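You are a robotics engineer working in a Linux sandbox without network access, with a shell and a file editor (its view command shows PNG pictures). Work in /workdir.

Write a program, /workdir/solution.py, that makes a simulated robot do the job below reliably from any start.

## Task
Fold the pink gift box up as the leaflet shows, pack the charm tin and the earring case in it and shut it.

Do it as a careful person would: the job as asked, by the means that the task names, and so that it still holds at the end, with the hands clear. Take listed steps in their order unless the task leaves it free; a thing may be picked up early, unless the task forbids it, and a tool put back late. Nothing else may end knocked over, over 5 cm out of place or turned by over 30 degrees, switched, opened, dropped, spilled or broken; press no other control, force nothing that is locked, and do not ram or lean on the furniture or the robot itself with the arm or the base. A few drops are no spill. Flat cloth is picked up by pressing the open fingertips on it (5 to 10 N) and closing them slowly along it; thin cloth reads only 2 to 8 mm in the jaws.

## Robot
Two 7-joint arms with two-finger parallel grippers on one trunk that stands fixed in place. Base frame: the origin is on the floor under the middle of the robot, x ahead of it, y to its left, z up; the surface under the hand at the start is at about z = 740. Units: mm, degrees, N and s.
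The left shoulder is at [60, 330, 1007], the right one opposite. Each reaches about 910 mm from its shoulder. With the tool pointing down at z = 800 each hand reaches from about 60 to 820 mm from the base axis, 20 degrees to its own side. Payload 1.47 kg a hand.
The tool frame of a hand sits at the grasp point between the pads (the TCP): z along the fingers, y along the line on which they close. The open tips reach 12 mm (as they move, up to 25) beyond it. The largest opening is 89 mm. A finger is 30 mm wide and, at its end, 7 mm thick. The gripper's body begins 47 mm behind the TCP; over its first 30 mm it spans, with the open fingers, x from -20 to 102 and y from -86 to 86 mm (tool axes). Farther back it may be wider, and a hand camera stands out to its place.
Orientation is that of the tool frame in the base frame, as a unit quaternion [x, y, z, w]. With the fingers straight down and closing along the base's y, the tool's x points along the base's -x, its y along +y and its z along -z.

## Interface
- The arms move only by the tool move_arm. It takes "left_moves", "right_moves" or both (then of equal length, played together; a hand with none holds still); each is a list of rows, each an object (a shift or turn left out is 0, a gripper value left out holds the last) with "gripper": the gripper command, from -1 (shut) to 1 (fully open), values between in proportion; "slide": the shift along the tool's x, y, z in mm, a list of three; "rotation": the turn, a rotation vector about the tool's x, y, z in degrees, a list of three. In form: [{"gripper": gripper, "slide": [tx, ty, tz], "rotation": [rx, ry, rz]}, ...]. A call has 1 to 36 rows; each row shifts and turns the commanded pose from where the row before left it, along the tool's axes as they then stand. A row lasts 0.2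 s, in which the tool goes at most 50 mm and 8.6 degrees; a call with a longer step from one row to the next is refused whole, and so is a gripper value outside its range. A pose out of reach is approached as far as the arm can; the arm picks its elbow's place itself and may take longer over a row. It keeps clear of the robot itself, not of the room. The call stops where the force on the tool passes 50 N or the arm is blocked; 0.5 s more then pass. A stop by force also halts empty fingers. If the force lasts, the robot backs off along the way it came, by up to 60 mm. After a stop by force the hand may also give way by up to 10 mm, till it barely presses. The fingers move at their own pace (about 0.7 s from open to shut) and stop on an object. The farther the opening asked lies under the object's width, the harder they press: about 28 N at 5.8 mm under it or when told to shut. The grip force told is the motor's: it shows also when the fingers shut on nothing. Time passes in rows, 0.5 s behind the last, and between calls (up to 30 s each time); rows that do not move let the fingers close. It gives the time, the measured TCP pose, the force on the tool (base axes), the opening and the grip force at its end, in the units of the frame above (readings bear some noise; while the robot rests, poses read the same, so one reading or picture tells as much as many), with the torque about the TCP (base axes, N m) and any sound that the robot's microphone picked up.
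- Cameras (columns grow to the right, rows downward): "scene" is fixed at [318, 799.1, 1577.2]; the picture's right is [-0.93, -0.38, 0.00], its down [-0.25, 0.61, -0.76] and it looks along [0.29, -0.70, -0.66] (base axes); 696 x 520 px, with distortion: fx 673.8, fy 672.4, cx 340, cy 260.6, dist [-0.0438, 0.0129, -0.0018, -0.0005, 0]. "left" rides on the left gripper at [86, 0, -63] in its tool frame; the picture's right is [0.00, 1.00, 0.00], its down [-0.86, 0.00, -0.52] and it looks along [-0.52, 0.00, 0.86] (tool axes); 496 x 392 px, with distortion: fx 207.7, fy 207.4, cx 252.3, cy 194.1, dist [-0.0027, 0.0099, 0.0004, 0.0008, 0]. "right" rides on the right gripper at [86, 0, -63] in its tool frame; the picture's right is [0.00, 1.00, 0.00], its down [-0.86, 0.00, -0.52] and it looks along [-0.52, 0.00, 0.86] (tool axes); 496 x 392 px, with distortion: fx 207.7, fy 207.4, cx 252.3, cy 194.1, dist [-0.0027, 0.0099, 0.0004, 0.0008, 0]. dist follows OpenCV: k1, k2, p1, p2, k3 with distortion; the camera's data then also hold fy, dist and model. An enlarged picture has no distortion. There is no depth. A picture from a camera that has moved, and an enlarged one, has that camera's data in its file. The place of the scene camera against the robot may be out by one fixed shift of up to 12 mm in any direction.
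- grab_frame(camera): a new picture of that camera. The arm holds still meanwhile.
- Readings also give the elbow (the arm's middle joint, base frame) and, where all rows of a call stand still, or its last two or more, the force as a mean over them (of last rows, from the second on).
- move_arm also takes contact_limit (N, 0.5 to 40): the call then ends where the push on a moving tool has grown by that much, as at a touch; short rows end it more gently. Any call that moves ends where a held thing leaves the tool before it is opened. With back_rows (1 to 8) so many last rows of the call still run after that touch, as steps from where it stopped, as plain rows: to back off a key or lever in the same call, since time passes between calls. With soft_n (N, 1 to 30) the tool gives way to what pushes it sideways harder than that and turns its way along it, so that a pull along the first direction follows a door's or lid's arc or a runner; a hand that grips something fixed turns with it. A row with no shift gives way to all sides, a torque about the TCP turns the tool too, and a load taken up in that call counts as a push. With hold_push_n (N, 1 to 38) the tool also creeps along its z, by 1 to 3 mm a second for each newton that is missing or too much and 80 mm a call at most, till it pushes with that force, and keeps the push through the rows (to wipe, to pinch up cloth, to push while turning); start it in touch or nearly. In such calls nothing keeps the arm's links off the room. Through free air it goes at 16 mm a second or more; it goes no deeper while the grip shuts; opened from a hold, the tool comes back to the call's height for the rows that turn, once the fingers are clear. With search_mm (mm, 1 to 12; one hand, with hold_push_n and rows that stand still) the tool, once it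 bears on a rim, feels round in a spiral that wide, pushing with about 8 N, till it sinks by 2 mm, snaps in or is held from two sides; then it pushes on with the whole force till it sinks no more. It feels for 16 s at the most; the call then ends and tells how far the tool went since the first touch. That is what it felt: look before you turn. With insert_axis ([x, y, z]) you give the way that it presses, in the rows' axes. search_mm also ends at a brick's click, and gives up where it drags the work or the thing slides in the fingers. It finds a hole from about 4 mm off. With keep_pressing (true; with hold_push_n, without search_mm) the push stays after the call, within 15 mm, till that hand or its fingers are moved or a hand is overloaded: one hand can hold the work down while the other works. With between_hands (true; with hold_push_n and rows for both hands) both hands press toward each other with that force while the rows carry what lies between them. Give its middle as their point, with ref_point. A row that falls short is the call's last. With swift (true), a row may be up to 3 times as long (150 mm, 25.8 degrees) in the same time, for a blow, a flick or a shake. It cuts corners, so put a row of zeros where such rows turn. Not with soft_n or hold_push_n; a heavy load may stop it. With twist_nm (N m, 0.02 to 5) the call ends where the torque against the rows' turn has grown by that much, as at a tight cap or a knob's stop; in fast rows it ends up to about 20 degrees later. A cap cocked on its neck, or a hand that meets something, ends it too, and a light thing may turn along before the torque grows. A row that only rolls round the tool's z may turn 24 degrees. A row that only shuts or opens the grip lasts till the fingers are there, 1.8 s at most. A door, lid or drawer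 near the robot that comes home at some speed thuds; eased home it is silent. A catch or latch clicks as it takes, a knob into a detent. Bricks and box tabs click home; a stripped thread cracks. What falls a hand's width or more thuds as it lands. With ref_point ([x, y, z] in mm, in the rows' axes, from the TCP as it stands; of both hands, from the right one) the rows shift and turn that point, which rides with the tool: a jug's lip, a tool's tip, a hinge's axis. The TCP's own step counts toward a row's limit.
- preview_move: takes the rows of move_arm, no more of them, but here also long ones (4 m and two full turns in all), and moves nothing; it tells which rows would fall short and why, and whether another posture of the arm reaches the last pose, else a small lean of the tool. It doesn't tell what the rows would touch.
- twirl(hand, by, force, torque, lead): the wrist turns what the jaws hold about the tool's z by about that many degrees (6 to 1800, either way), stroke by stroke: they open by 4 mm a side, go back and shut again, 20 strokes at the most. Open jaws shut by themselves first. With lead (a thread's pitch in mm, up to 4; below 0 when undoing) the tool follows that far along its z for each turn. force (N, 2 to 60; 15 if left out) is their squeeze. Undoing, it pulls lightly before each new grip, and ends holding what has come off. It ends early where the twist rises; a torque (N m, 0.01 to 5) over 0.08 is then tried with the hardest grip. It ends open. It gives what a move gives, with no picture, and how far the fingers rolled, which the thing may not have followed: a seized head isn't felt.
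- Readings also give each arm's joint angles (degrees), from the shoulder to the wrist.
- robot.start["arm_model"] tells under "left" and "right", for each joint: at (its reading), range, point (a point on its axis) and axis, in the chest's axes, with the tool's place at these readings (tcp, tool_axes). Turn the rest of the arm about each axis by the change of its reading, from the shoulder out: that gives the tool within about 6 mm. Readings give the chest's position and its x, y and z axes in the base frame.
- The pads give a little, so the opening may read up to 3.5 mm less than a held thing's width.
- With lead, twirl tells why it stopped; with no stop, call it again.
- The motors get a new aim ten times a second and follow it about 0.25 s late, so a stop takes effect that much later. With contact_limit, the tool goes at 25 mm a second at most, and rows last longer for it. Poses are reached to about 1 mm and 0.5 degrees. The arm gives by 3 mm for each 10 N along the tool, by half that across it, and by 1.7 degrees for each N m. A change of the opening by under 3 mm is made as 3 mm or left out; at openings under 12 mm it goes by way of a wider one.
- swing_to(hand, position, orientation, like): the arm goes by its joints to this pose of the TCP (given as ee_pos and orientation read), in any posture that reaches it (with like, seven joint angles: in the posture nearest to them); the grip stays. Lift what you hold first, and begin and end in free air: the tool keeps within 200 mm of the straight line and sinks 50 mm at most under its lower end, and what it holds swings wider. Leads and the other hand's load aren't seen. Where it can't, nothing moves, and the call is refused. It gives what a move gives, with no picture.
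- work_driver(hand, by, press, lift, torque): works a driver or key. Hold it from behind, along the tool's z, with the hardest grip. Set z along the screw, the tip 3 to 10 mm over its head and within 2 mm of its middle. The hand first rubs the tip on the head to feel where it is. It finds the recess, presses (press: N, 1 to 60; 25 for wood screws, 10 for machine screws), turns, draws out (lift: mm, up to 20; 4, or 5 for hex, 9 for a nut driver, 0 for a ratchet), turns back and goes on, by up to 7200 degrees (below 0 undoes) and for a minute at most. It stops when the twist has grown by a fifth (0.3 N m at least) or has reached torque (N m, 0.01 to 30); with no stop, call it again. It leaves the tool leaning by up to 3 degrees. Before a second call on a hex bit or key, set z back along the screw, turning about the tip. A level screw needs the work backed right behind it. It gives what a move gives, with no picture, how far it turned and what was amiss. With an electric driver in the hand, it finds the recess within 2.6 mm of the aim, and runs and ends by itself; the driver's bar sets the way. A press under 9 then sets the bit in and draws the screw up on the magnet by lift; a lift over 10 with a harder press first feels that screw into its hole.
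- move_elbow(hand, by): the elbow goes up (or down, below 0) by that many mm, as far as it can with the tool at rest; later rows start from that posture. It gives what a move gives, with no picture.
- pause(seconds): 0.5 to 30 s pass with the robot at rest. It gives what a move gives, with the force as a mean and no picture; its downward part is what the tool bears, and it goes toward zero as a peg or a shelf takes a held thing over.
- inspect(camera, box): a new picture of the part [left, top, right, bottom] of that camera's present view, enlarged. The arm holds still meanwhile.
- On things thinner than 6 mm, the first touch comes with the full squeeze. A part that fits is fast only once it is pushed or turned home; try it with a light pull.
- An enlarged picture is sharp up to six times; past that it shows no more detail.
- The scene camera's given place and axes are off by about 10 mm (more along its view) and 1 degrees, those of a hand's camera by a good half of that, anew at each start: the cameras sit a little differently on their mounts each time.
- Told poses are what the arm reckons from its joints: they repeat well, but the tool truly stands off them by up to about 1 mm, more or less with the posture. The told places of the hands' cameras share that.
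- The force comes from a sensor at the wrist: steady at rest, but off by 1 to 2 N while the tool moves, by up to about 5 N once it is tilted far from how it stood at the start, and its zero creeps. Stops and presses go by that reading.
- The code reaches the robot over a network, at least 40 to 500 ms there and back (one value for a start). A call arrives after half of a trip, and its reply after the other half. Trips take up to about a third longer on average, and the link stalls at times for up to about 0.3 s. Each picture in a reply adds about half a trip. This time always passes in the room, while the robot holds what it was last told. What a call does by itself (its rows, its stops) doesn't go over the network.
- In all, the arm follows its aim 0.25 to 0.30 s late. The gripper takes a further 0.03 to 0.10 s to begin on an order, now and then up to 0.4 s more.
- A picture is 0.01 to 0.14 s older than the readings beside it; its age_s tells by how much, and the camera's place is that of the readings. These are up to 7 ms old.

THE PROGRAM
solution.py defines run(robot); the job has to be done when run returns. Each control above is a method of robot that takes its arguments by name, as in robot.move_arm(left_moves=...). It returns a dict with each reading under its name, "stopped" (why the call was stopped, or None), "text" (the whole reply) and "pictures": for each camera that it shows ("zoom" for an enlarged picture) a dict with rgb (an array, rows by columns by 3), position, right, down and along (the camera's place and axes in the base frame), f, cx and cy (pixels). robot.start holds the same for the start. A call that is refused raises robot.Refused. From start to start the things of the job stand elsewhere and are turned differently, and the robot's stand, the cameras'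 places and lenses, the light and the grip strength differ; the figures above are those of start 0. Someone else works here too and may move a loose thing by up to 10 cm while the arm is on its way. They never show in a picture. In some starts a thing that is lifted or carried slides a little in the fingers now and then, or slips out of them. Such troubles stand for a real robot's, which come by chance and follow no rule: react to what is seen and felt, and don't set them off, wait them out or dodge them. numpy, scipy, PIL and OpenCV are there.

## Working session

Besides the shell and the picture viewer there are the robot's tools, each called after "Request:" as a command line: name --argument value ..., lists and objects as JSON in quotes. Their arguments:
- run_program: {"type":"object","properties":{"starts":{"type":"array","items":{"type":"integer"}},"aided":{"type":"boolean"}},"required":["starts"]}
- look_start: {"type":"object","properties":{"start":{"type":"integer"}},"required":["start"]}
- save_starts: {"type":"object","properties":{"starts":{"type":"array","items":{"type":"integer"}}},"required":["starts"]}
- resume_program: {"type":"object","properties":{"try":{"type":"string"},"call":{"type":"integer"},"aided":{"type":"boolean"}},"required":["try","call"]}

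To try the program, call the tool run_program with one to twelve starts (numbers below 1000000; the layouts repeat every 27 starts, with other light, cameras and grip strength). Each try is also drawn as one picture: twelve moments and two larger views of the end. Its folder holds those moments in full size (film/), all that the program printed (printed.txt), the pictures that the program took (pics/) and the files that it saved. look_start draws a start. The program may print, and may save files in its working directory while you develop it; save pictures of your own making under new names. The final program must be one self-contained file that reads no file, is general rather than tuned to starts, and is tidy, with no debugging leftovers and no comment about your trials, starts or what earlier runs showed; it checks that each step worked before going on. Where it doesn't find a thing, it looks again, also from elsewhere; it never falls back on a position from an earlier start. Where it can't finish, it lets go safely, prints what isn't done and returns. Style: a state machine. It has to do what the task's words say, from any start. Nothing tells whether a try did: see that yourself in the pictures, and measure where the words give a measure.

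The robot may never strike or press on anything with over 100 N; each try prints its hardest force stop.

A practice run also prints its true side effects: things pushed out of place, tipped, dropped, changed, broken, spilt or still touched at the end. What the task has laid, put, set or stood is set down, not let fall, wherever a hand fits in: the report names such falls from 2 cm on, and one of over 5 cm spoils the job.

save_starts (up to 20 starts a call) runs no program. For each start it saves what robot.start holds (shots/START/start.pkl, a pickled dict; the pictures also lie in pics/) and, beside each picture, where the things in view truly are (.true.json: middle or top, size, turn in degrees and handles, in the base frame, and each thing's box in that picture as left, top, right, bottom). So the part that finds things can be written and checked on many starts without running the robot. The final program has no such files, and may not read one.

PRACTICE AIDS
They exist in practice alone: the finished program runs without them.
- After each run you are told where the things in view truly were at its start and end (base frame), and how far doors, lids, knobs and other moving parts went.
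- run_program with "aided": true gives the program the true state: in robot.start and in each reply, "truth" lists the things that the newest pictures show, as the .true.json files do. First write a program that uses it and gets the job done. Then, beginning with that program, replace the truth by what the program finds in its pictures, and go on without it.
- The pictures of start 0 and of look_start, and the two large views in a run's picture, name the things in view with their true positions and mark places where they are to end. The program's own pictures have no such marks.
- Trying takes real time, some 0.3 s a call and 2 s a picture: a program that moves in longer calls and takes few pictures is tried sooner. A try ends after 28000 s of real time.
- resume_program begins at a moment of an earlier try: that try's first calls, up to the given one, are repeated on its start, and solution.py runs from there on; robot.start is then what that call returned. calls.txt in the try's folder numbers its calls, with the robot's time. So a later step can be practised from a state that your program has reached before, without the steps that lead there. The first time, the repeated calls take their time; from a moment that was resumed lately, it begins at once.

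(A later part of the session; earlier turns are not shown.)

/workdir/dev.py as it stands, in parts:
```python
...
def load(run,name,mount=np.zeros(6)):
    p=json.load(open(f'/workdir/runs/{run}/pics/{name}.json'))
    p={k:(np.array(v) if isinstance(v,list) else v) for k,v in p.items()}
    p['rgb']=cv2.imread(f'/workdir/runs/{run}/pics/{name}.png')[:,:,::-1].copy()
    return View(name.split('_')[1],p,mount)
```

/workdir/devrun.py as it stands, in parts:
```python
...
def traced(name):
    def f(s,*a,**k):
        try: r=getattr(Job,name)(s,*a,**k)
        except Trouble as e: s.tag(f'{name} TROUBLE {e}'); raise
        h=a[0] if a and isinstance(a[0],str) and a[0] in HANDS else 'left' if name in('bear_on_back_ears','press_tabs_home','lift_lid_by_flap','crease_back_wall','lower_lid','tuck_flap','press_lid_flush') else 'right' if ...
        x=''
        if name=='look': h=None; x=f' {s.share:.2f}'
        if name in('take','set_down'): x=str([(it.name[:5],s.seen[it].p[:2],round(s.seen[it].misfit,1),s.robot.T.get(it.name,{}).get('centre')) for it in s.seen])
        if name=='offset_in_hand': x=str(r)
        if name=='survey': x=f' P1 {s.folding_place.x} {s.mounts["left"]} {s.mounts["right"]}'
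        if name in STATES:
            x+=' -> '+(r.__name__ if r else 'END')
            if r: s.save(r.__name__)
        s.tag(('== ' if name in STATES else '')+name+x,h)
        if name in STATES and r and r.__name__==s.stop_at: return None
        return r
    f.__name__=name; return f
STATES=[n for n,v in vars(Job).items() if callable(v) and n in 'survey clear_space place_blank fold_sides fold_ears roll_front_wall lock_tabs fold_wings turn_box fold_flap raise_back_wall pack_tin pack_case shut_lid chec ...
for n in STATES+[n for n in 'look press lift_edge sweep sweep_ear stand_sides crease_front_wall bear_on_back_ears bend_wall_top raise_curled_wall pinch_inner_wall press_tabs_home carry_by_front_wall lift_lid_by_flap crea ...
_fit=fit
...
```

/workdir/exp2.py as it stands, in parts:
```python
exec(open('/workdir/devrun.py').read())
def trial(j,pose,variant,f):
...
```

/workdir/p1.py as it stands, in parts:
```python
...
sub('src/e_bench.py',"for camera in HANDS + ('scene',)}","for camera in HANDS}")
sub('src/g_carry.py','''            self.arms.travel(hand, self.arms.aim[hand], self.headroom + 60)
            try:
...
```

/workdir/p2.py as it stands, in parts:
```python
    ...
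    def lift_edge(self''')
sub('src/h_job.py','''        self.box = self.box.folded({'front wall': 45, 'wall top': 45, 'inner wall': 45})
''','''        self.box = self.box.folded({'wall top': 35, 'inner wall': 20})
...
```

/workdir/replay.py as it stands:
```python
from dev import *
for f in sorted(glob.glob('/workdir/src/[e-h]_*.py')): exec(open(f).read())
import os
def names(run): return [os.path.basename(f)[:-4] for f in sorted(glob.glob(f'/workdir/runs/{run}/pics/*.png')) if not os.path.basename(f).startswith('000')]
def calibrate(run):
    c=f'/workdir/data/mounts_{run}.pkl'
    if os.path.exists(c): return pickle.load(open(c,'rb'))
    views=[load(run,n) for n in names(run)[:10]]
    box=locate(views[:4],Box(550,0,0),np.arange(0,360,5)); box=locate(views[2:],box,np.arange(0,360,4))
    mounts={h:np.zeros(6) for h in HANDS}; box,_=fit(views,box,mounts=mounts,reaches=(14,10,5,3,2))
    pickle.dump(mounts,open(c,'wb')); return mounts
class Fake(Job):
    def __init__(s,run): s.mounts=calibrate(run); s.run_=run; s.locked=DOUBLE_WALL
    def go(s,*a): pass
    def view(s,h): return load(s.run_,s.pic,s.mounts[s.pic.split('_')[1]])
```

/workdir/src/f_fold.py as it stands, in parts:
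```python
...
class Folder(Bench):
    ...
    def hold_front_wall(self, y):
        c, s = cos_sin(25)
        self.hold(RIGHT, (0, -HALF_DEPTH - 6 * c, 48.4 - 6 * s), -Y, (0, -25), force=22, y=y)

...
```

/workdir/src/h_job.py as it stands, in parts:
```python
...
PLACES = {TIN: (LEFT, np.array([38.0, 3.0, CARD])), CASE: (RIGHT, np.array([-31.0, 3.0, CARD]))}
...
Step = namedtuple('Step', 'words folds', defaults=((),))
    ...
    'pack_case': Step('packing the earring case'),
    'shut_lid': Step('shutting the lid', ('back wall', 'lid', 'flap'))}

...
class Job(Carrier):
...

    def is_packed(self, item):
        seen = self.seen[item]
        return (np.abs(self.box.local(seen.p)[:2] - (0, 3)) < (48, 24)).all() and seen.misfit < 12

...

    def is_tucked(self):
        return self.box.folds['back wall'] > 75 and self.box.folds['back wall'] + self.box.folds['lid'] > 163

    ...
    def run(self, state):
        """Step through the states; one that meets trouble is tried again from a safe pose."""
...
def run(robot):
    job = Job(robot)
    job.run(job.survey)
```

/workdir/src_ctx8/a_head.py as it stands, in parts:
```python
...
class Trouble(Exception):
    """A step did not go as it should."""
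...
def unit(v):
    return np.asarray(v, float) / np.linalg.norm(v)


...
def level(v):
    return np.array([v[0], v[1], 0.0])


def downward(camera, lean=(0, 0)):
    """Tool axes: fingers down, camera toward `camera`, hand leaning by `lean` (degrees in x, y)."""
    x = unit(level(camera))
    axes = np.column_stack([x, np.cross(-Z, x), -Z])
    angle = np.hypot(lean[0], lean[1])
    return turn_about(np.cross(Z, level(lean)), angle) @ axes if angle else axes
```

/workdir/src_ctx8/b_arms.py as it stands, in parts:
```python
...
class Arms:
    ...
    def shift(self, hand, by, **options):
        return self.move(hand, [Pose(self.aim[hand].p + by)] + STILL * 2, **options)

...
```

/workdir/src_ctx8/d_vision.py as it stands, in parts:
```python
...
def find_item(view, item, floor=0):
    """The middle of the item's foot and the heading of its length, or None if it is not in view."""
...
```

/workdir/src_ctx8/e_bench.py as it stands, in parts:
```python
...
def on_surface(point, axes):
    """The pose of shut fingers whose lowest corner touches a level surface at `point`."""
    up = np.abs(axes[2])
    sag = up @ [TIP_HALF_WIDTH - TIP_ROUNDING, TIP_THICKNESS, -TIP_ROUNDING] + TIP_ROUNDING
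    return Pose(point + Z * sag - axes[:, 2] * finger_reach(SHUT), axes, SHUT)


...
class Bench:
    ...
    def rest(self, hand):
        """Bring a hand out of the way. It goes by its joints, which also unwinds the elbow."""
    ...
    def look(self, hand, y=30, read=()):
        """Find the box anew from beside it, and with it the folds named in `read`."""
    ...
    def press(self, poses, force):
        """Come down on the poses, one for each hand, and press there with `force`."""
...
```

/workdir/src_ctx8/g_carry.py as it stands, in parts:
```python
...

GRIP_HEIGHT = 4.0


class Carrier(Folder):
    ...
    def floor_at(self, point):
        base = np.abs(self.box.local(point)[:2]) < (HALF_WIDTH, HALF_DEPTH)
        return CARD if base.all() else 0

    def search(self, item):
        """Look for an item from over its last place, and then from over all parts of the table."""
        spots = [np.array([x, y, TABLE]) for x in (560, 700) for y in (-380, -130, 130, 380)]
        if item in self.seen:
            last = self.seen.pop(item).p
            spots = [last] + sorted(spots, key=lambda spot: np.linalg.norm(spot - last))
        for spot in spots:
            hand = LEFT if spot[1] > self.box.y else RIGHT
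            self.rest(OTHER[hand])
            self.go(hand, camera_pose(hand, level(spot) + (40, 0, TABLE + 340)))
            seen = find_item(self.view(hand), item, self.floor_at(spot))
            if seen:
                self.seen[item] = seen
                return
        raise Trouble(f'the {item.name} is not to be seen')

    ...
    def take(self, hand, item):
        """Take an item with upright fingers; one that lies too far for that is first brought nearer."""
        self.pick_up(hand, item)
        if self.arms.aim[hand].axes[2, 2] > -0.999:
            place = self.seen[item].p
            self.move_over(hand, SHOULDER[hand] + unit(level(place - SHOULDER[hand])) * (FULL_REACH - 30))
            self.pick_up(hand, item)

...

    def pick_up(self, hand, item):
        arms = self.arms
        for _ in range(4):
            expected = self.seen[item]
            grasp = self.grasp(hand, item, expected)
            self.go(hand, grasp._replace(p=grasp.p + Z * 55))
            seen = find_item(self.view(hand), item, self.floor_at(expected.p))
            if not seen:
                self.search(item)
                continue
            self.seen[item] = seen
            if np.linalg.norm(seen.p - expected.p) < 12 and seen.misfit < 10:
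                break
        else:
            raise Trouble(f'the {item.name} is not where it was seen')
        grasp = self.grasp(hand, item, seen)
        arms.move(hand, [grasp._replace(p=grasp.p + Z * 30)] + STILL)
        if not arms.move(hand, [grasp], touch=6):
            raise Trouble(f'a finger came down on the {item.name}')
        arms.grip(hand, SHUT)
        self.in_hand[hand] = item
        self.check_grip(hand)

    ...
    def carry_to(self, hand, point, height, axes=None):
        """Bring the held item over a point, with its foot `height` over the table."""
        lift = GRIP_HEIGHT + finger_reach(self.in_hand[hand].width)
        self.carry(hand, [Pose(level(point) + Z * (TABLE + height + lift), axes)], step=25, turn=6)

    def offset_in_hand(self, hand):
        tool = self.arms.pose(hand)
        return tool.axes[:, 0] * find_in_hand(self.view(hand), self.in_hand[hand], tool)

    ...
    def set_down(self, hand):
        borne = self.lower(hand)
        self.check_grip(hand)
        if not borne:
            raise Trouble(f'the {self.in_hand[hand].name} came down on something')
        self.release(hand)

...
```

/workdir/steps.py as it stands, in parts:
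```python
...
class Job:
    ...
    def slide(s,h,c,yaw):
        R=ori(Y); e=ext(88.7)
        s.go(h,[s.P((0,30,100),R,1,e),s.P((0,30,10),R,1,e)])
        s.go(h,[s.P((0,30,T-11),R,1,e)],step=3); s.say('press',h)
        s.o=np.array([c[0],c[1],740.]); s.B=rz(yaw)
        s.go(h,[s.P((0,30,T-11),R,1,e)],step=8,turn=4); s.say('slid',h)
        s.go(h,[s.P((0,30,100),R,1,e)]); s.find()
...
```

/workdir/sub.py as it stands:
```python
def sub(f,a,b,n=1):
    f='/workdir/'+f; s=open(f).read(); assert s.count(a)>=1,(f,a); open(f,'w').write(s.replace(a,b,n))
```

Request:
run_program --starts '[21]' --aided true

```text
start 21: the program ran to its end; ended at 299 s after 182 calls; force stops 0; side effects: none; picture: runs/072_start21/film.png
truly, at the start (base frame, mm): pink gift box middle [529.0, 27.0, 741.0], turned -97.0 degrees; charm tin middle [531.0, 275.0, 748.0], turned 51.0 degrees; pink gift box inside top [531.0, 27.0, 743.0], turned -97.0 degrees; earring case middle [484.0, -339.0, 748.0], turned -147.0 degrees; pink gift box left front ear middle [451.0, 144.0, 741.0], turned to -0.0 degrees (shut 90.0, open 0.0); pink gift box right front ear middle [424.0, -68.0, 741.0], turned to -0.0 degrees (shut 90.0, open 0.0); pink gift box left side middle [543.0, 133.0, 741.0], turned to -0.0 degrees (shut 90.0, open 0.0); pink gift box wall top middle [409.0, 42.0, 741.0], turned to -0.0 degrees (shut 90.0, open 0.0); pink gift box right side middle [516.0, -80.0, 741.0], turned to -0.0 degrees (shut 90.0, open 0.0); pink gift box front wall middle [438.0, 38.0, 741.0], turned to -0.0 degrees (shut 90.0, open 0.0); pink gift box inner wall middle [381.0, 45.0, 741.0], turned to -0.0 degrees (shut 90.0, open 0.0); pink gift box right back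 ear middle [607.0, -91.0, 741.0], turned to 0.0 degrees (shut 90.0, open 0.0); pink gift box left back ear middle [634.0, 121.0, 741.0], turned to 0.0 degrees (shut 90.0, open 0.0); pink gift box back wall middle [621.0, 15.0, 741.0], turned to -0.0 degrees (shut 90.0, open 0.0); pink gift box right lid wing middle [698.0, -91.0, 741.0], turned to 0.0 degrees (shut 90.0, open 0.0); pink gift box left lid wing middle [722.0, 99.0, 741.0], turned to 0.0 degrees (shut 90.0, open 0.0)
truly, at the end (base frame, mm): pink gift box middle [539.0, 28.0, 741.0], turned -97.0 degrees; charm tin middle [647.0, 12.0, 751.0], turned 52.0 degrees; pink gift box inside top [541.0, 28.0, 743.0], turned -97.0 degrees; earring case middle [521.0, 9.0, 751.0], turned -148.0 degrees; pink gift box left front ear middle [460.0, 145.0, 742.0], turned to 0.0 degrees (shut 90.0, open 0.0); pink gift box left side middle [552.0, 134.0, 742.0], turned to 0.1 degrees (shut 90.0, open 0.0); pink gift box right front ear middle [434.0, -67.0, 742.0], turned to 0.0 degrees (shut 90.0, open 0.0); pink gift box right side middle [526.0, -79.0, 742.0], turned to 0.1 degrees (shut 90.0, open 0.0); pink gift box left back ear middle [643.0, 123.0, 742.0], turned to 0.1 degrees (shut 90.0, open 0.0); pink gift box inner wall middle [391.0, 46.0, 742.0], turned to -0.0 degrees (shut 90.0, open 0.0)
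truly, parts that move: pink gift box left front ear turns from 90 (shut) to 0 (open) degrees: -0 at the start, -0 to -0 on the way, 0 at the end; pink gift box right front ear turns from 90 (shut) to 0 (open) degrees: -0 at the start, -0 to -0 on the way, 0 at the end; pink gift box left side turns from 90 (shut) to 0 (open) degrees: -0 at the start, -0 to 0.1 on the way, 0.1 at the end; pink gift box wall top turns from 90 (shut) to 0 (open) degrees: -0 at the start, -0 to -0 on the way, -0 at the end; pink gift box right side turns from 90 (shut) to 0 (open) degrees: -0 at the start, -0 to 0.1 on the way, 0.1 at the end; pink gift box front wall turns from 90 (shut) to 0 (open) degrees: -0 at the start, -0 to 0.1 on the way, 0.1 at the end; pink gift box inner wall turns from 90 (shut) to 0 (open) degrees: -0 at the start, -0 to -0 on the way, -0 at the end; pink gift box right back ear turns from 90 (shut) to 0 (open) degrees: 0 at the start, 0 to 0.1 on the way, 0.1 at the end
log 088
charm floor 0 F 4 by [ 0. 30.  0.] item [-1. 29.  0.] 0.0 box [0. 0. 0.] [-0.5 -0.7  5.4] [ 0.5 -1.8  4.8]
charm floor 0 F 7 by [ -0. -30.  -0.] item [  1. -28.   0.] 0.0 box [0. 0. 0.] [-2.1 -1.   6.5] [-0.5  0.9  5.9]
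charm floor 0 F 4 by [30.  0.  0.] item [28.  0.  0.] 0.0 box [0. 0. 0.] [-1.2 -0.5  3.5] [-1.4 -0.4  4. ]
charm floor 0 F 4 by [-30.  -0.  -0.] item [-30.  -1.   0.] 0.0 box [0. 0. 0.] [-0.5 -0.5  4.7] [1.8 0.  4.5]
charm floor 2.7 F 3 by [ 0. 30.  0.] item [-1. 28.  0.] 0.0 box [0. 0. 0.] [-1.2  1.4  4.4] [-0.1 -1.5  3.6]
charm floor 2.7 F 6 by [ -0. -30.  -0.] item [  1. -30.   0.] 0.0 box [0. 0. 0.] [-0.9  0.6  6.6] [0.4 0.8 5.8]
charm floor 2.7 F 3 by [30.  0.  0.] item [28.  0.  0.] 0.0 box [0. 0. 0.] [-1.6  1.   4.5] [-1.8  0.1  4.2]
charm floor 2.7 F 3 by [-30.  -0.  -0.] item [-31.   1.   0.] 0.0 box [0. 0. 0.] [-0.7  0.8  4.7] [1.  0.6 4.4]
charm floor 2.7 F 4 by [119.1 -14.6   0. ] item [113. -15.   0.] 0.0 box [ 2. -1.  1.] [-0.2  1.   3.9] [-0.5  0.1  4. ]
earri floor 0 F 4 by [ 0. 30.  0.] item [ 0. 22.  0.] -1.0 box [0. 0. 0.] [0.3 0.2 3.2] [-0.8 -1.9  4.4]
earri floor 0 F 7 by [ -0. -30.  -0.] item [  0. -29.   0.] 0.0 box [0. 0. 0.] [-2.2  0.1  8. ] [0.4 1.5 6.7]
earri floor 0 F 4 by [30.  0.  0.] item [27.  0.  0.] 0.0 box [0. 0. 0.] [-2.  -0.1  4.4] [-2.3 -0.5  4.5]
earri floor 0 F 4 by [-30.  -0.  -0.] item [-26.   1.   0.] 0.0 box [0. 0. 0.] [-1.9 -0.3  3.9] [ 1.  -0.7  3.1]
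earri floor 2.7 F 3 by [ 0. 30.  0.] item [1. 9. 0.] -1.0 box [ 0. 10.  0.] [-1.4 -1.6  4.2] [-1.  -3.   5.6]
earri floor 2.7 F 6 by [ -0. -30.  -0.] item [  1. -21.   0.] 1.0 box [ 0. -9.  0.] [-0.8 -0.7  5.8] [0.1 1.6 5.9]
earri floor 2.7 F 3 by [30.  0.  0.] item [12.  1.  0.] 0.0 box [12.  1.  0.] [-1.4 -1.6  3.4] [-2.4 -1.   5.5]
earri floor 2.7 F 3 by [-30.  -0.  -0.] item [-27.  -1.   0.] 0.0 box [-4.  0.  0.] [0.7 1.3 2.8] [ 2.  -0.8  3.9]
```

```bash
cd /workdir; python - <<'E'
from sub import sub
sub('src/g_carry.py',"""GRIP_HEIGHT = 4.0
""","""GRIP_HEIGHT, FINGER_ROOM = 4.0, 66.0
""")
sub('src/g_carry.py',"""    def search(self, item):""","""    def way_from_walls(self, point):
        \"\"\"The level way to a point from the nearest part of the tray or its lid; zero within them.\"\"\"
        local = self.box.local(point)
        return self.box.axes @ level(local - np.clip(local, (-84, -69, 0), (84, 240, 0)))

    def search(self, item):""")
sub('src/g_carry.py',"""    def pick_up(self, hand, item):
        arms = self.arms
        for _ in range(4):
""","""    def slide(self, hand, item, by, axes):
        \"\"\"Slide an item with the fingertips on its top, which takes no room beside it.\"\"\"
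        seen = self.seen[item]
        self.press({hand: on_surface(seen.p + Z * ITEM_HEIGHT, self.box.axes @ axes)}, 6)
        self.arms.shift(hand, by, step=5.5)
        self.arms.shift(hand, Z * 50, step=15)
        self.seen[item] = seen._replace(p=seen.p + by, misfit=np.inf)

    def pick_up(self, hand, item):
        \"\"\"Look at an item from close by and grip it; one that lies by a wall is first slid clear.\"\"\"
        arms = self.arms
        for _ in range(6):
""")
sub('src/g_carry.py',"""            if np.linalg.norm(seen.p - expected.p) < 12 and seen.misfit < 10:
                break
""","""            if np.linalg.norm(seen.p - expected.p) > 12 or seen.misfit > 10:
                continue
            way = self.way_from_walls(seen.p)
            if not self.locked or not 0 < np.linalg.norm(way) < FINGER_ROOM:
                break
            self.slide(hand, item, unit(way) * (FINGER_ROOM + 12) - way, downward(X))
""")
s=open('src/h_job.py').read()
a=s.index("    def is_packed(self, item):"); b=s.index("    def is_tucked(self):")
s=s[:a]+'''    def way_to_place(self, item):
        return level(PLACES[item][1] - self.box.local(self.seen[item].p))

    def is_packed(self, item):
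        """The item lies flat in its place, clear of where the flap and the wings go down."""
        return (np.abs(self.way_to_place(item)[:2]) < (7, 18)).all() and self.seen[item].misfit < 12

    def carry_in(self, item):
        """Carry an item low over the table to the box, and over the wall to its place."""
        hand, place = PLACES[item]
        self.rest(OTHER[hand])
        self.take(hand, item)
        start, axes = self.seen[item].p, self.box.axes @ downward(X)
        gate = self.box.place((165, 0, 0) if hand == LEFT else (place[0], -140, 0))
        if not self.floor_at(start):
            self.carry_to(hand, start, 14)
            if hand == LEFT:
                self.carry_to(hand, (gate[0], start[1]), 14, axes)
            self.carry_to(hand, gate, 14, axes)
        self.carry_to(hand, self.arms.aim[hand].p, 66)
        self.carry_to(hand, self.box.place(place) - self.offset_in_hand(hand), 66, axes)
        self.set_down(hand)
        seen = find_item(self.view(hand), item, CARD)
        self.look(hand)
        if seen:
            self.seen[item] = seen
        else:
            self.search(item)

    def slide_into_place(self, item):
        """Hold the box with the right hand; the left one slides the item, leaning clear of the right."""
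        self.hold_front_wall(20)
        way = self.way_to_place(item)
        self.slide(LEFT, item, self.box.axes @ way, downward(Y, (0, np.clip(8 + way[1] / 4, 0, 16))))
        self.rest(RIGHT)
        self.look(LEFT)
        self.search(item)

    def pack(self, item):
        for _ in range(3):
            if self.is_packed(item):
                return
            if self.floor_at(self.seen[item].p):
                self.slide_into_place(item)
            else:
                self.carry_in(item)
        if not self.is_packed(item):
            raise Trouble(f'the {item.name} does not lie in its place')

    def pack_tin(self):
        self.pack(TIN)
        return self.pack_case

    def pack_case(self):
        self.pack(CASE)
        return self.check_contents

    def check_contents(self):
        """Look at both items once more, as one may have been shifted while the other went in."""
        for _ in range(3):
            for item in PLACES:
                self.search(item)
            if all(map(self.is_packed, PLACES)):
                return self.shut_lid
            for item in PLACES:
                self.pack(item)
        raise Trouble('the items do not stay in their places')

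'''+s[b:]
s=s.replace("""    'shut_lid': Step(""","""    'check_contents': Step('checking the contents'),
    'shut_lid': Step(""")
open('src/h_job.py','w').write(s)
sub('devrun.py',"pack_case shut_lid check finish","pack_case check_contents shut_lid")
sub('devrun.py',"take set_down offset_in_hand search recover","take set_down offset_in_hand search recover slide slide_into_place")
sub('devrun.py',"if name in('take','set_down'): x=","if name in('take','set_down','slide','search'): x=")
E
cat > t23.py <<'E'
# how well are the packed items seen from the look before shutting the lid?
from replay import *
from multiprocessing import Pool
runs=sorted(os.path.basename(r) for r in glob.glob('runs/0[67][15]_*') if int(r.split('start')[1])>200)
def f(run):
    m=calibrate(run); out=[]
    for n in names(run)[-10:]:
        v=load(run,n,m[n.split('_')[1]])
        s=[find_item(v,it,CARD) for it in (TIN,CASE)]
        ins=[x is not None and abs(x.p[0]-510)<90 and abs(x.p[1]+20)<70 for x in s]
        if any(ins): out.append(n[-5:-3].strip('_')[0]+'%d'%((v.eye[2]-740)//100)+':'+'|'.join('%.0f,%.0f m%.0f'%(*x.p[:2],x.misfit) if i else '-' for x,i in zip(s,ins)))
    return run[-3:],'  '.join(out)
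with Pool(2) as p:
    for r in p.map(f,runs): print(*r)
E
python t23.py
```

```text
223 l1:539,-21 m4|-  l3:541,-23 m4|-  r1:542,-21 m0|470,-21 m3  r3:541,-20 m3|471,-20 m3  l3:541,-22 m5|471,-22 m3
225 l1:543,-18 m5|-  l2:544,-19 m4|-  r1:545,-17 m1|473,-19 m4  r2:545,-17 m1|473,-17 m4  l2:544,-19 m4|473,-20 m3
226 l1:541,-19 m5|-  l2:542,-20 m5|-  r1:542,-19 m1|471,-19 m4  r3:541,-19 m4|472,-18 m3  l2:542,-20 m5|473,-20 m3
227 l1:543,-19 m5|-  l2:545,-20 m5|-  r1:539,-24 m19|-  r1:544,-19 m1|473,-19 m5  r3:544,-17 m1|474,-17 m1  l2:545,-20 m4|475,-20 m2
228 l1:543,-19 m10|-  l3:548,-20 m3|-  r1:548,-19 m0|474,-20 m3  r2:547,-18 m2|474,-19 m4  l3:548,-20 m3|474,-21 m2
229 l1:545,-20 m4|-  l3:546,-22 m4|-  r1:541,-27 m22|-  r1:547,-20 m0|473,-21 m3  r3:546,-20 m2|474,-19 m4  l3:546,-22 m4|474,-21 m2
230 l1:543,-22 m5|-  l3:544,-24 m5|-  r1:540,-26 m16|-  r1:544,-22 m1|471,-22 m2  r3:544,-21 m3|472,-20 m2  l3:544,-24 m4|473,-23 m2
232 
233 l1:540,-24 m4|-  l2:542,-24 m4|-  r1:544,-24 m2|470,-26 m3  r2:543,-23 m1|470,-24 m5  l2:542,-25 m4|468,-26 m4
234 l1:542,-23 m3|-  l3:543,-25 m3|-  r1:537,-30 m23|-  r1:543,-23 m0|473,-22 m2  r2:540,-22 m9|473,-21 m3  l3:543,-25 m3|473,-23 m1
235 l1:540,-22 m5|-  l3:542,-23 m6|-  r1:542,-22 m1|472,-21 m4  r2:542,-21 m1|473,-19 m4  l3:542,-23 m6|474,-22 m3
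236 l1:539,-21 m5|-  l3:541,-24 m4|-  r1:537,-29 m22|-  r1:543,-22 m1|470,-23 m4  r3:542,-22 m1|470,-21 m3  l3:541,-25 m4|469,-25 m1
270 l1:544,-17 m6|-  l3:546,-19 m5|-  r1:547,-18 m2|472,-18 m3  r2:547,-17 m1|473,-16 m4  l3:547,-18 m5|472,-17 m3
271 l1:538,-20 m5|-  l3:540,-21 m4|-  r1:539,-21 m0|471,-22 m3  r2:538,-19 m5|472,-21 m3  l3:540,-21 m4|473,-22 m2
272 l1:541,-25 m5|-  l2:543,-27 m4|-  r1:538,-31 m19|-  r1:543,-25 m1|471,-23 m3  r3:543,-25 m2|471,-21 m4  l2:543,-27 m4|472,-24 m3
273 l1:543,-21 m5|-  l3:544,-22 m4|-  r1:539,-25 m15|-  r1:543,-22 m1|471,-20 m4  r3:543,-20 m1|472,-18 m3  l3:544,-22 m3|474,-20 m2
274 l1:539,-21 m4|-  l2:540,-22 m5|-  r1:540,-21 m1|469,-21 m3  r2:540,-20 m1|471,-20 m4  l2:540,-22 m4|471,-22 m2
275 r3:554,-19 m9|-  r1:555,-12 m24|-  r1:553,-24 m3|495,24 m2  r2:552,-22 m3|495,26 m2  l3:552,-24 m6|495,24 m1
276 l1:540,-24 m4|-  l3:541,-25 m4|-  r1:539,-23 m1|473,-24 m4  r2:539,-21 m4|474,-23 m5  l3:541,-24 m3|475,-25 m3
278 l1:545,-19 m6|-  l2:549,-20 m5|-  r1:543,-27 m24|-  r1:549,-19 m1|473,-20 m3  r2:549,-18 m1|474,-18 m4  l2:549,-20 m4|474,-21 m4
285 l1:543,-20 m5|-  l2:544,-21 m4|-  r1:543,-20 m0|473,-20 m6  r2:542,-18 m7|475,-18 m3  l2:545,-21 m5|475,-21 m4
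291 l1:547,-22 m4|-  l2:549,-24 m4|-  r1:549,-22 m1|473,-22 m4  r2:549,-21 m0|473,-21 m3  l2:549,-24 m4|473,-24 m1
292 l1:558,-19 m4|-  l3:558,-19 m5|-  r1:558,-18 m1|488,-20 m4  r2:555,-16 m7|489,-19 m5  l3:558,-19 m4|490,-21 m3
293 l1:543,-20 m5|-  l2:544,-22 m4|-  r1:545,-20 m1|472,-21 m3  r2:544,-19 m3|473,-19 m3  l2:544,-22 m4|473,-22 m3
```

```bash
cd /workdir; ls; wc -l src/*.py; cat devrun.py; cat solution.py
```

```text
__pycache__
data
dev.py
devrun.py
estat.py
exp.txt
exp1.py
exp2.py
exp_22.txt
exp_49.txt
exp_76.txt
exp_roll.py
final.py
final_065.py
final_071.py
jl
jstat.py
kin.py
lg
lib.py
logs
looks.py
mont.py
my
p1.py
p2.py
pic.py
pics
rect.py
replay.py
runs
sfun.sh
shots
sm
solution.py
solution_devstub.py
src
src_ctx6
src_ctx7
src_ctx8
start0
state
steps.py
sub.py
t1.py
t10.py
t11.py
t12.py
t13.py
t14.py
t15.py
t16.py
t17.py
t18.py
t19.py
t2.py
t20.py
t21.py
t22.py
t23.py
t3.py
t4.py
t5.py
t6.py
t7.py
t8.py
t9.py
unused.py
   67 src/a_head.py
  172 src/b_arms.py
   97 src/c_box.py
  260 src/d_vision.py
  151 src/e_bench.py
  333 src/f_fold.py
  170 src/g_carry.py
  386 src/h_job.py
 1636 total
# dev wrapper: exec'd by solution.py
import inspect,glob,time,pickle,os,traceback
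for f in sorted(glob.glob('/workdir/src/[a-z]_*.py')): exec(compile(open(f).read(),f,'exec'))
np.set_printoptions(precision=1,suppress=True,linewidth=200)
SHORT=lambda n:'LID' if n=='lid' else ''.join(w[0] for w in n.replace('lid ','').split()).upper()
class Spy:
    def __init__(s,r): s.r=r; s.start=r.start; s.Refused=r.Refused; s.n=0; s.T={}; s.take(r.start); s.log=[]
    def take(s,x):
        if isinstance(x,dict):
            for t in x.get('truth') or []: s.T[t['name'].replace('pink gift box','').strip() or 'box']=t
        return x
    def __getattr__(s,k):
        def f(**kw):
            if k=='move_arm' and s.cut:
                for fn in list(s.inject):
                    if s.inject[fn]==1 and any(f.function==fn for f in inspect.stack(0)): kw={a:(b[:s.cut] if a.endswith('_moves') else b) for a,b in kw.items()}
            s.n+=1; x=s.take(getattr(s.r,k)(**kw))
            if 'left_joint angles' in x and k not in('grab_frame',):
                fn=[f.function for f in inspect.stack(0) if f.filename.endswith(('f_fold.py','g_carry.py','h_job.py','e_bench.py'))]
                with open(s.logname.replace('logs','jl'),'a') as f:
                    for h in HANDS:
                        if k=='move_arm' and h+'_moves' not in kw or kw.get('hand',h)!=h: continue
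                        print(s.n,h[0],*['%.0f'%v for v in x[h+'_joint angles']],'|',*['%.0f'%v for v in x[h+'_elbow']],'|','<'.join(fn[:3]),file=f)
            if x.get('stopped'): s.say('   stop',x['stopped'][:60])
            for l in x['text'].split('\n'):
                if 'heard' in l or 'out of reach' in l: s.say('   !!',l[:120])
            if s.watch and k=='move_arm' and any(f.function in s.watch for f in inspect.stack(0)):
                s.job.arms.reading=x; s.job.tag('  . g%.0f'%x['right_gripper_force' if 'right_moves' in kw else 'left_gripper_force'],'left' if 'left_moves' in kw else 'right')
            if k=='move_arm':
                names=[f.function for f in inspect.stack(0)]
                for fn in list(s.inject):
                    if fn in names:
                        s.inject[fn]-=1
                        if s.inject[fn]==0:
                            del s.inject[fn]; s.say('   !! INJECT',fn); x=dict(x,stopped='passed its limit (injected)')
            return x
        return f
    watch=(); inject={}; cut=0
    def say(s,*a):
        with open(s.logname,'a') as f: print(s.n,*a,file=f)
    def angles(s): return {SHORT(k):t['now'] for k,t in s.T.items() if 'now' in t}
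class Dev(Job):
    stop_at=None
    def tag(s,t,h=None):
        T=s.robot.T; o=t
        if h and s.box: o+=f" {h[0]}{s.box.local(s.arms.tip(h))} F{s.arms.force(h)@s.box.axes} oF{s.arms.force(OTHER[h])@s.box.axes} w{s.arms.width(h)}"
        if 'box' in T and s.box:
            b=T['box']; A=s.robot.angles(); o+=f" | true {b['centre']} {b['yaw']} err{-s.box.local(b['centre'])[:2]} {wrap(s.box.yaw-b['yaw']):.1f} "
            o+=' '.join(f"{SHORT(n)}={A[SHORT(n)]:.0f}/{v:.0f}" for n,v in s.box.folds.items() if SHORT(n) in A and (abs(v)>2 or abs(A[SHORT(n)])>2))
        elif s.box: o+=f" | ({s.box.x:.0f},{s.box.y:.0f},{s.box.yaw:.1f}) "+' '.join(f"{SHORT(n)}={v:.0f}" for n,v in s.box.folds.items() if abs(v)>2)
        s.robot.say(o)
def traced(name):
    def f(s,*a,**k):
        try: r=getattr(Job,name)(s,*a,**k)
        except Trouble as e: s.tag(f'{name} TROUBLE {e}'); raise
        h=a[0] if a and isinstance(a[0],str) and a[0] in HANDS else 'left' if name in('bear_on_back_ears','press_tabs_home','lift_lid_by_flap','crease_back_wall','lower_lid','tuck_flap','press_lid_flush') else 'right' if name in('crease_front_wall','bend_wall_top','raise_curled_wall','pinch_inner_wall','press','carry_by_front_wall') else None
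        x=''
        if name=='look': h=None; x=f' {s.share:.2f}'
        if name in('take','set_down','slide','search'): x=str([(it.name[:5],s.seen[it].p[:2],round(s.seen[it].misfit,1),s.robot.T.get(it.name,{}).get('centre')) for it in s.seen])
        if name=='offset_in_hand': x=str(r)
        if name=='survey': x=f' P1 {s.folding_place.x} {s.mounts["left"]} {s.mounts["right"]}'
        if name in STATES:
            x+=' -> '+(r.__name__ if r else 'END')
            if r: s.save(r.__name__)
        s.tag(('== ' if name in STATES else '')+name+x,h)
        if name in STATES and r and r.__name__==s.stop_at: return None
        return r
    f.__name__=name; return f
STATES=[n for n,v in vars(Job).items() if callable(v) and n in 'survey clear_space place_blank fold_sides fold_ears roll_front_wall lock_tabs fold_wings turn_box fold_flap raise_back_wall pack_tin pack_case check_contents shut_lid'.split()]
for n in STATES+[n for n in 'look press lift_edge sweep sweep_ear stand_sides crease_front_wall bear_on_back_ears bend_wall_top raise_curled_wall pinch_inner_wall press_tabs_home carry_by_front_wall lift_lid_by_flap crease_back_wall lower_lid tuck_flap press_lid_flush take set_down offset_in_hand search recover slide slide_into_place'.split() if hasattr(Job,n)]: setattr(Dev,n,traced(n))
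_fit=fit
def fit(*a,**k):
    r=_fit(*a,**k); Dev.share=r[1]; return r
def _pack(v):
    if isinstance(v,Box): return ('BOX',v.x,v.y,v.yaw,v.folds)
    if isinstance(v,Item): return ('ITEM',v.name)
    if isinstance(v,Sighting): return ('SIGHT',*v)
    if isinstance(v,Pose): return ('POSE',*v)
    if isinstance(v,dict): return {_pack(k):_pack(x) for k,x in v.items()}
    if isinstance(v,set): return {_pack(x) for x in v}
    return v
def _unpack(v):
    if isinstance(v,tuple) and v and isinstance(v[0],str):
        if v[0]=='BOX': return Box(*v[1:])
        if v[0]=='ITEM': return TIN if v[1]==TIN.name else CASE
        if v[0]=='SIGHT': return Sighting(*v[1:])
        if v[0]=='POSE': return Pose(*v[1:])
    if isinstance(v,dict): return {_unpack(k):_unpack(x) for k,x in v.items()}
    if isinstance(v,set): return {_unpack(x) for x in v}
    return v
def key(r): return '%.1f_%.0f_%.0f'%(r['time_s'],r['left_ee_pos'][0],r['right_ee_pos'][1])
def save(s,state):
    d={k:_pack(v) for k,v in vars(s).items() if k not in('robot','arms') and not callable(v)}
    pickle.dump((state,d,_pack(s.arms.aim),s.robot.n,s.robot.start.get('arm_model')),open(f'/workdir/state/{s.robot.name}_{s.robot.n}.pkl','wb'))
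Dev.save=save
def begin(robot,resume=None):
    spy=Spy(robot); n=len(glob.glob('/workdir/logs/*'))
    while True:
        try: os.close(os.open(f'/workdir/logs/{n:03d}.txt',os.O_CREAT|os.O_EXCL)); break
        except FileExistsError: n+=1
    spy.name=f'{n:03d}'; spy.logname=f'/workdir/logs/{n:03d}.txt'; print('log',spy.name); spy.say(os.getcwd(),time.ctime())
    first='survey'
    if resume:
        spy.start=dict(robot.start); extra=0
        if 'left_ee_pos' not in spy.start: spy.start.update(robot.pause(seconds=0.5)); extra=1
    if isinstance(resume,list):
        def dist(r):
            aim=_unpack(pickle.load(open(f'/workdir/state/{r}.pkl','rb'))[2]); return sum(np.linalg.norm(aim[h].p-spy.start[h+'_ee_pos']) for h in HANDS)
        resume=min(resume,key=dist); spy.say('resume',resume)
    if resume:
        first,d,aim,spy.n,am=pickle.load(open(f'/workdir/state/{resume}.pkl','rb'))
        spy.n+=extra
        spy.start['arm_model']=am
    j=Dev(spy); spy.job=j
    if resume: vars(j).update({k:_unpack(v) for k,v in d.items()}); j.arms.aim=_unpack(aim)
    return j,first
def devrun(robot,resume=None,stop_at=None,watch=(),inject={}):
    j,first=begin(robot,resume); j.robot.inject=dict(inject.get(int(os.getcwd().split('start')[-1]),{})); first={'pack':'pack_tin'}.get(first,first); j.robot.cut=j.robot.inject.pop('cut',0); j.robot.watch=watch; j.stop_at=stop_at
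    try: j.run(getattr(j,first))
    except Exception as e: j.robot.say(traceback.format_exc()[-900:]); print('EXC',repr(e)[:200])
    j.tag('end t=%.0f %s'%(j.arms.reading['time_s'],time.ctime()))
def short_reach(limit):
    take=Dev.take
    def f(s,*a):
        global FULL_REACH
        FULL_REACH=limit
        try: return take(s,*a)
        finally: FULL_REACH=700.0
    Dev.take=f
def this_start(): return int(os.getcwd().split('start')[-1])
exec(open('/workdir/devrun.py').read())
def run(robot):
    j,_=begin(robot); a=j.arms; spy=j.robot
    for h in HANDS: a.swing(h,REST[h])
    T=spy.T; b=T['box']; j.box=Box(b['centre'][0],b['centre'][1],b['yaw'])
    def where(h,item):
        j.go(h,camera_pose(h,level(T[item.name]['centre'])+(40,0,TABLE+340))); spy.grab_frame(camera=h)
        return np.array(T[item.name]['centre']),np.array(T['box']['centre']),T[item.name]['yaw']
    def drag(h,item,by,force,step):
        p,b0,y0=where(h,item); top=level(p)+Z*(TABLE+j.floor_at(p)+ITEM_HEIGHT)
        Job.press(j,{h:on_surface(top,downward(X))},force); f0=a.force(h)
        a.move(h,[Pose(a.aim[h].p+by)]+STILL*2,step=step); f1=a.force(h)
        a.shift(h,Z*40,step=15)
        q,b1,y1=where(h,item)
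        print(item.name[:5],'floor',j.floor_at(p),'F',force,'by',by,'item',q-p,y1-y0,'box',b1-b0,f0,f1)
    for h,item in((LEFT,TIN),(RIGHT,CASE)):
        for by,force in((Y*30,4),(-Y*30,7),(X*30,4),(-X*30,4)): drag(h,item,by,force,5.5)
        p,_,yaw=where(h,item); j.seen[item]=Sighting(level(p)+Z*TABLE,yaw+90,0)
        Job.take(j,h,item); j.carry_to(h,a.aim[h].p,14); j.carry_to(h,j.box.place((0,0,0)),14); Job.set_down(j,h)
        T[item.name]['centre']=list(j.box.place((0,0,10)))
        for by,force in((Y*30,3),(-Y*30,6),(X*30,3),(-X*30,3)): drag(h,item,by,force,5.5)
        if item is TIN: drag(h,item,j.box.axes@Y*120,4,5.5)
        j.rest(h)
```

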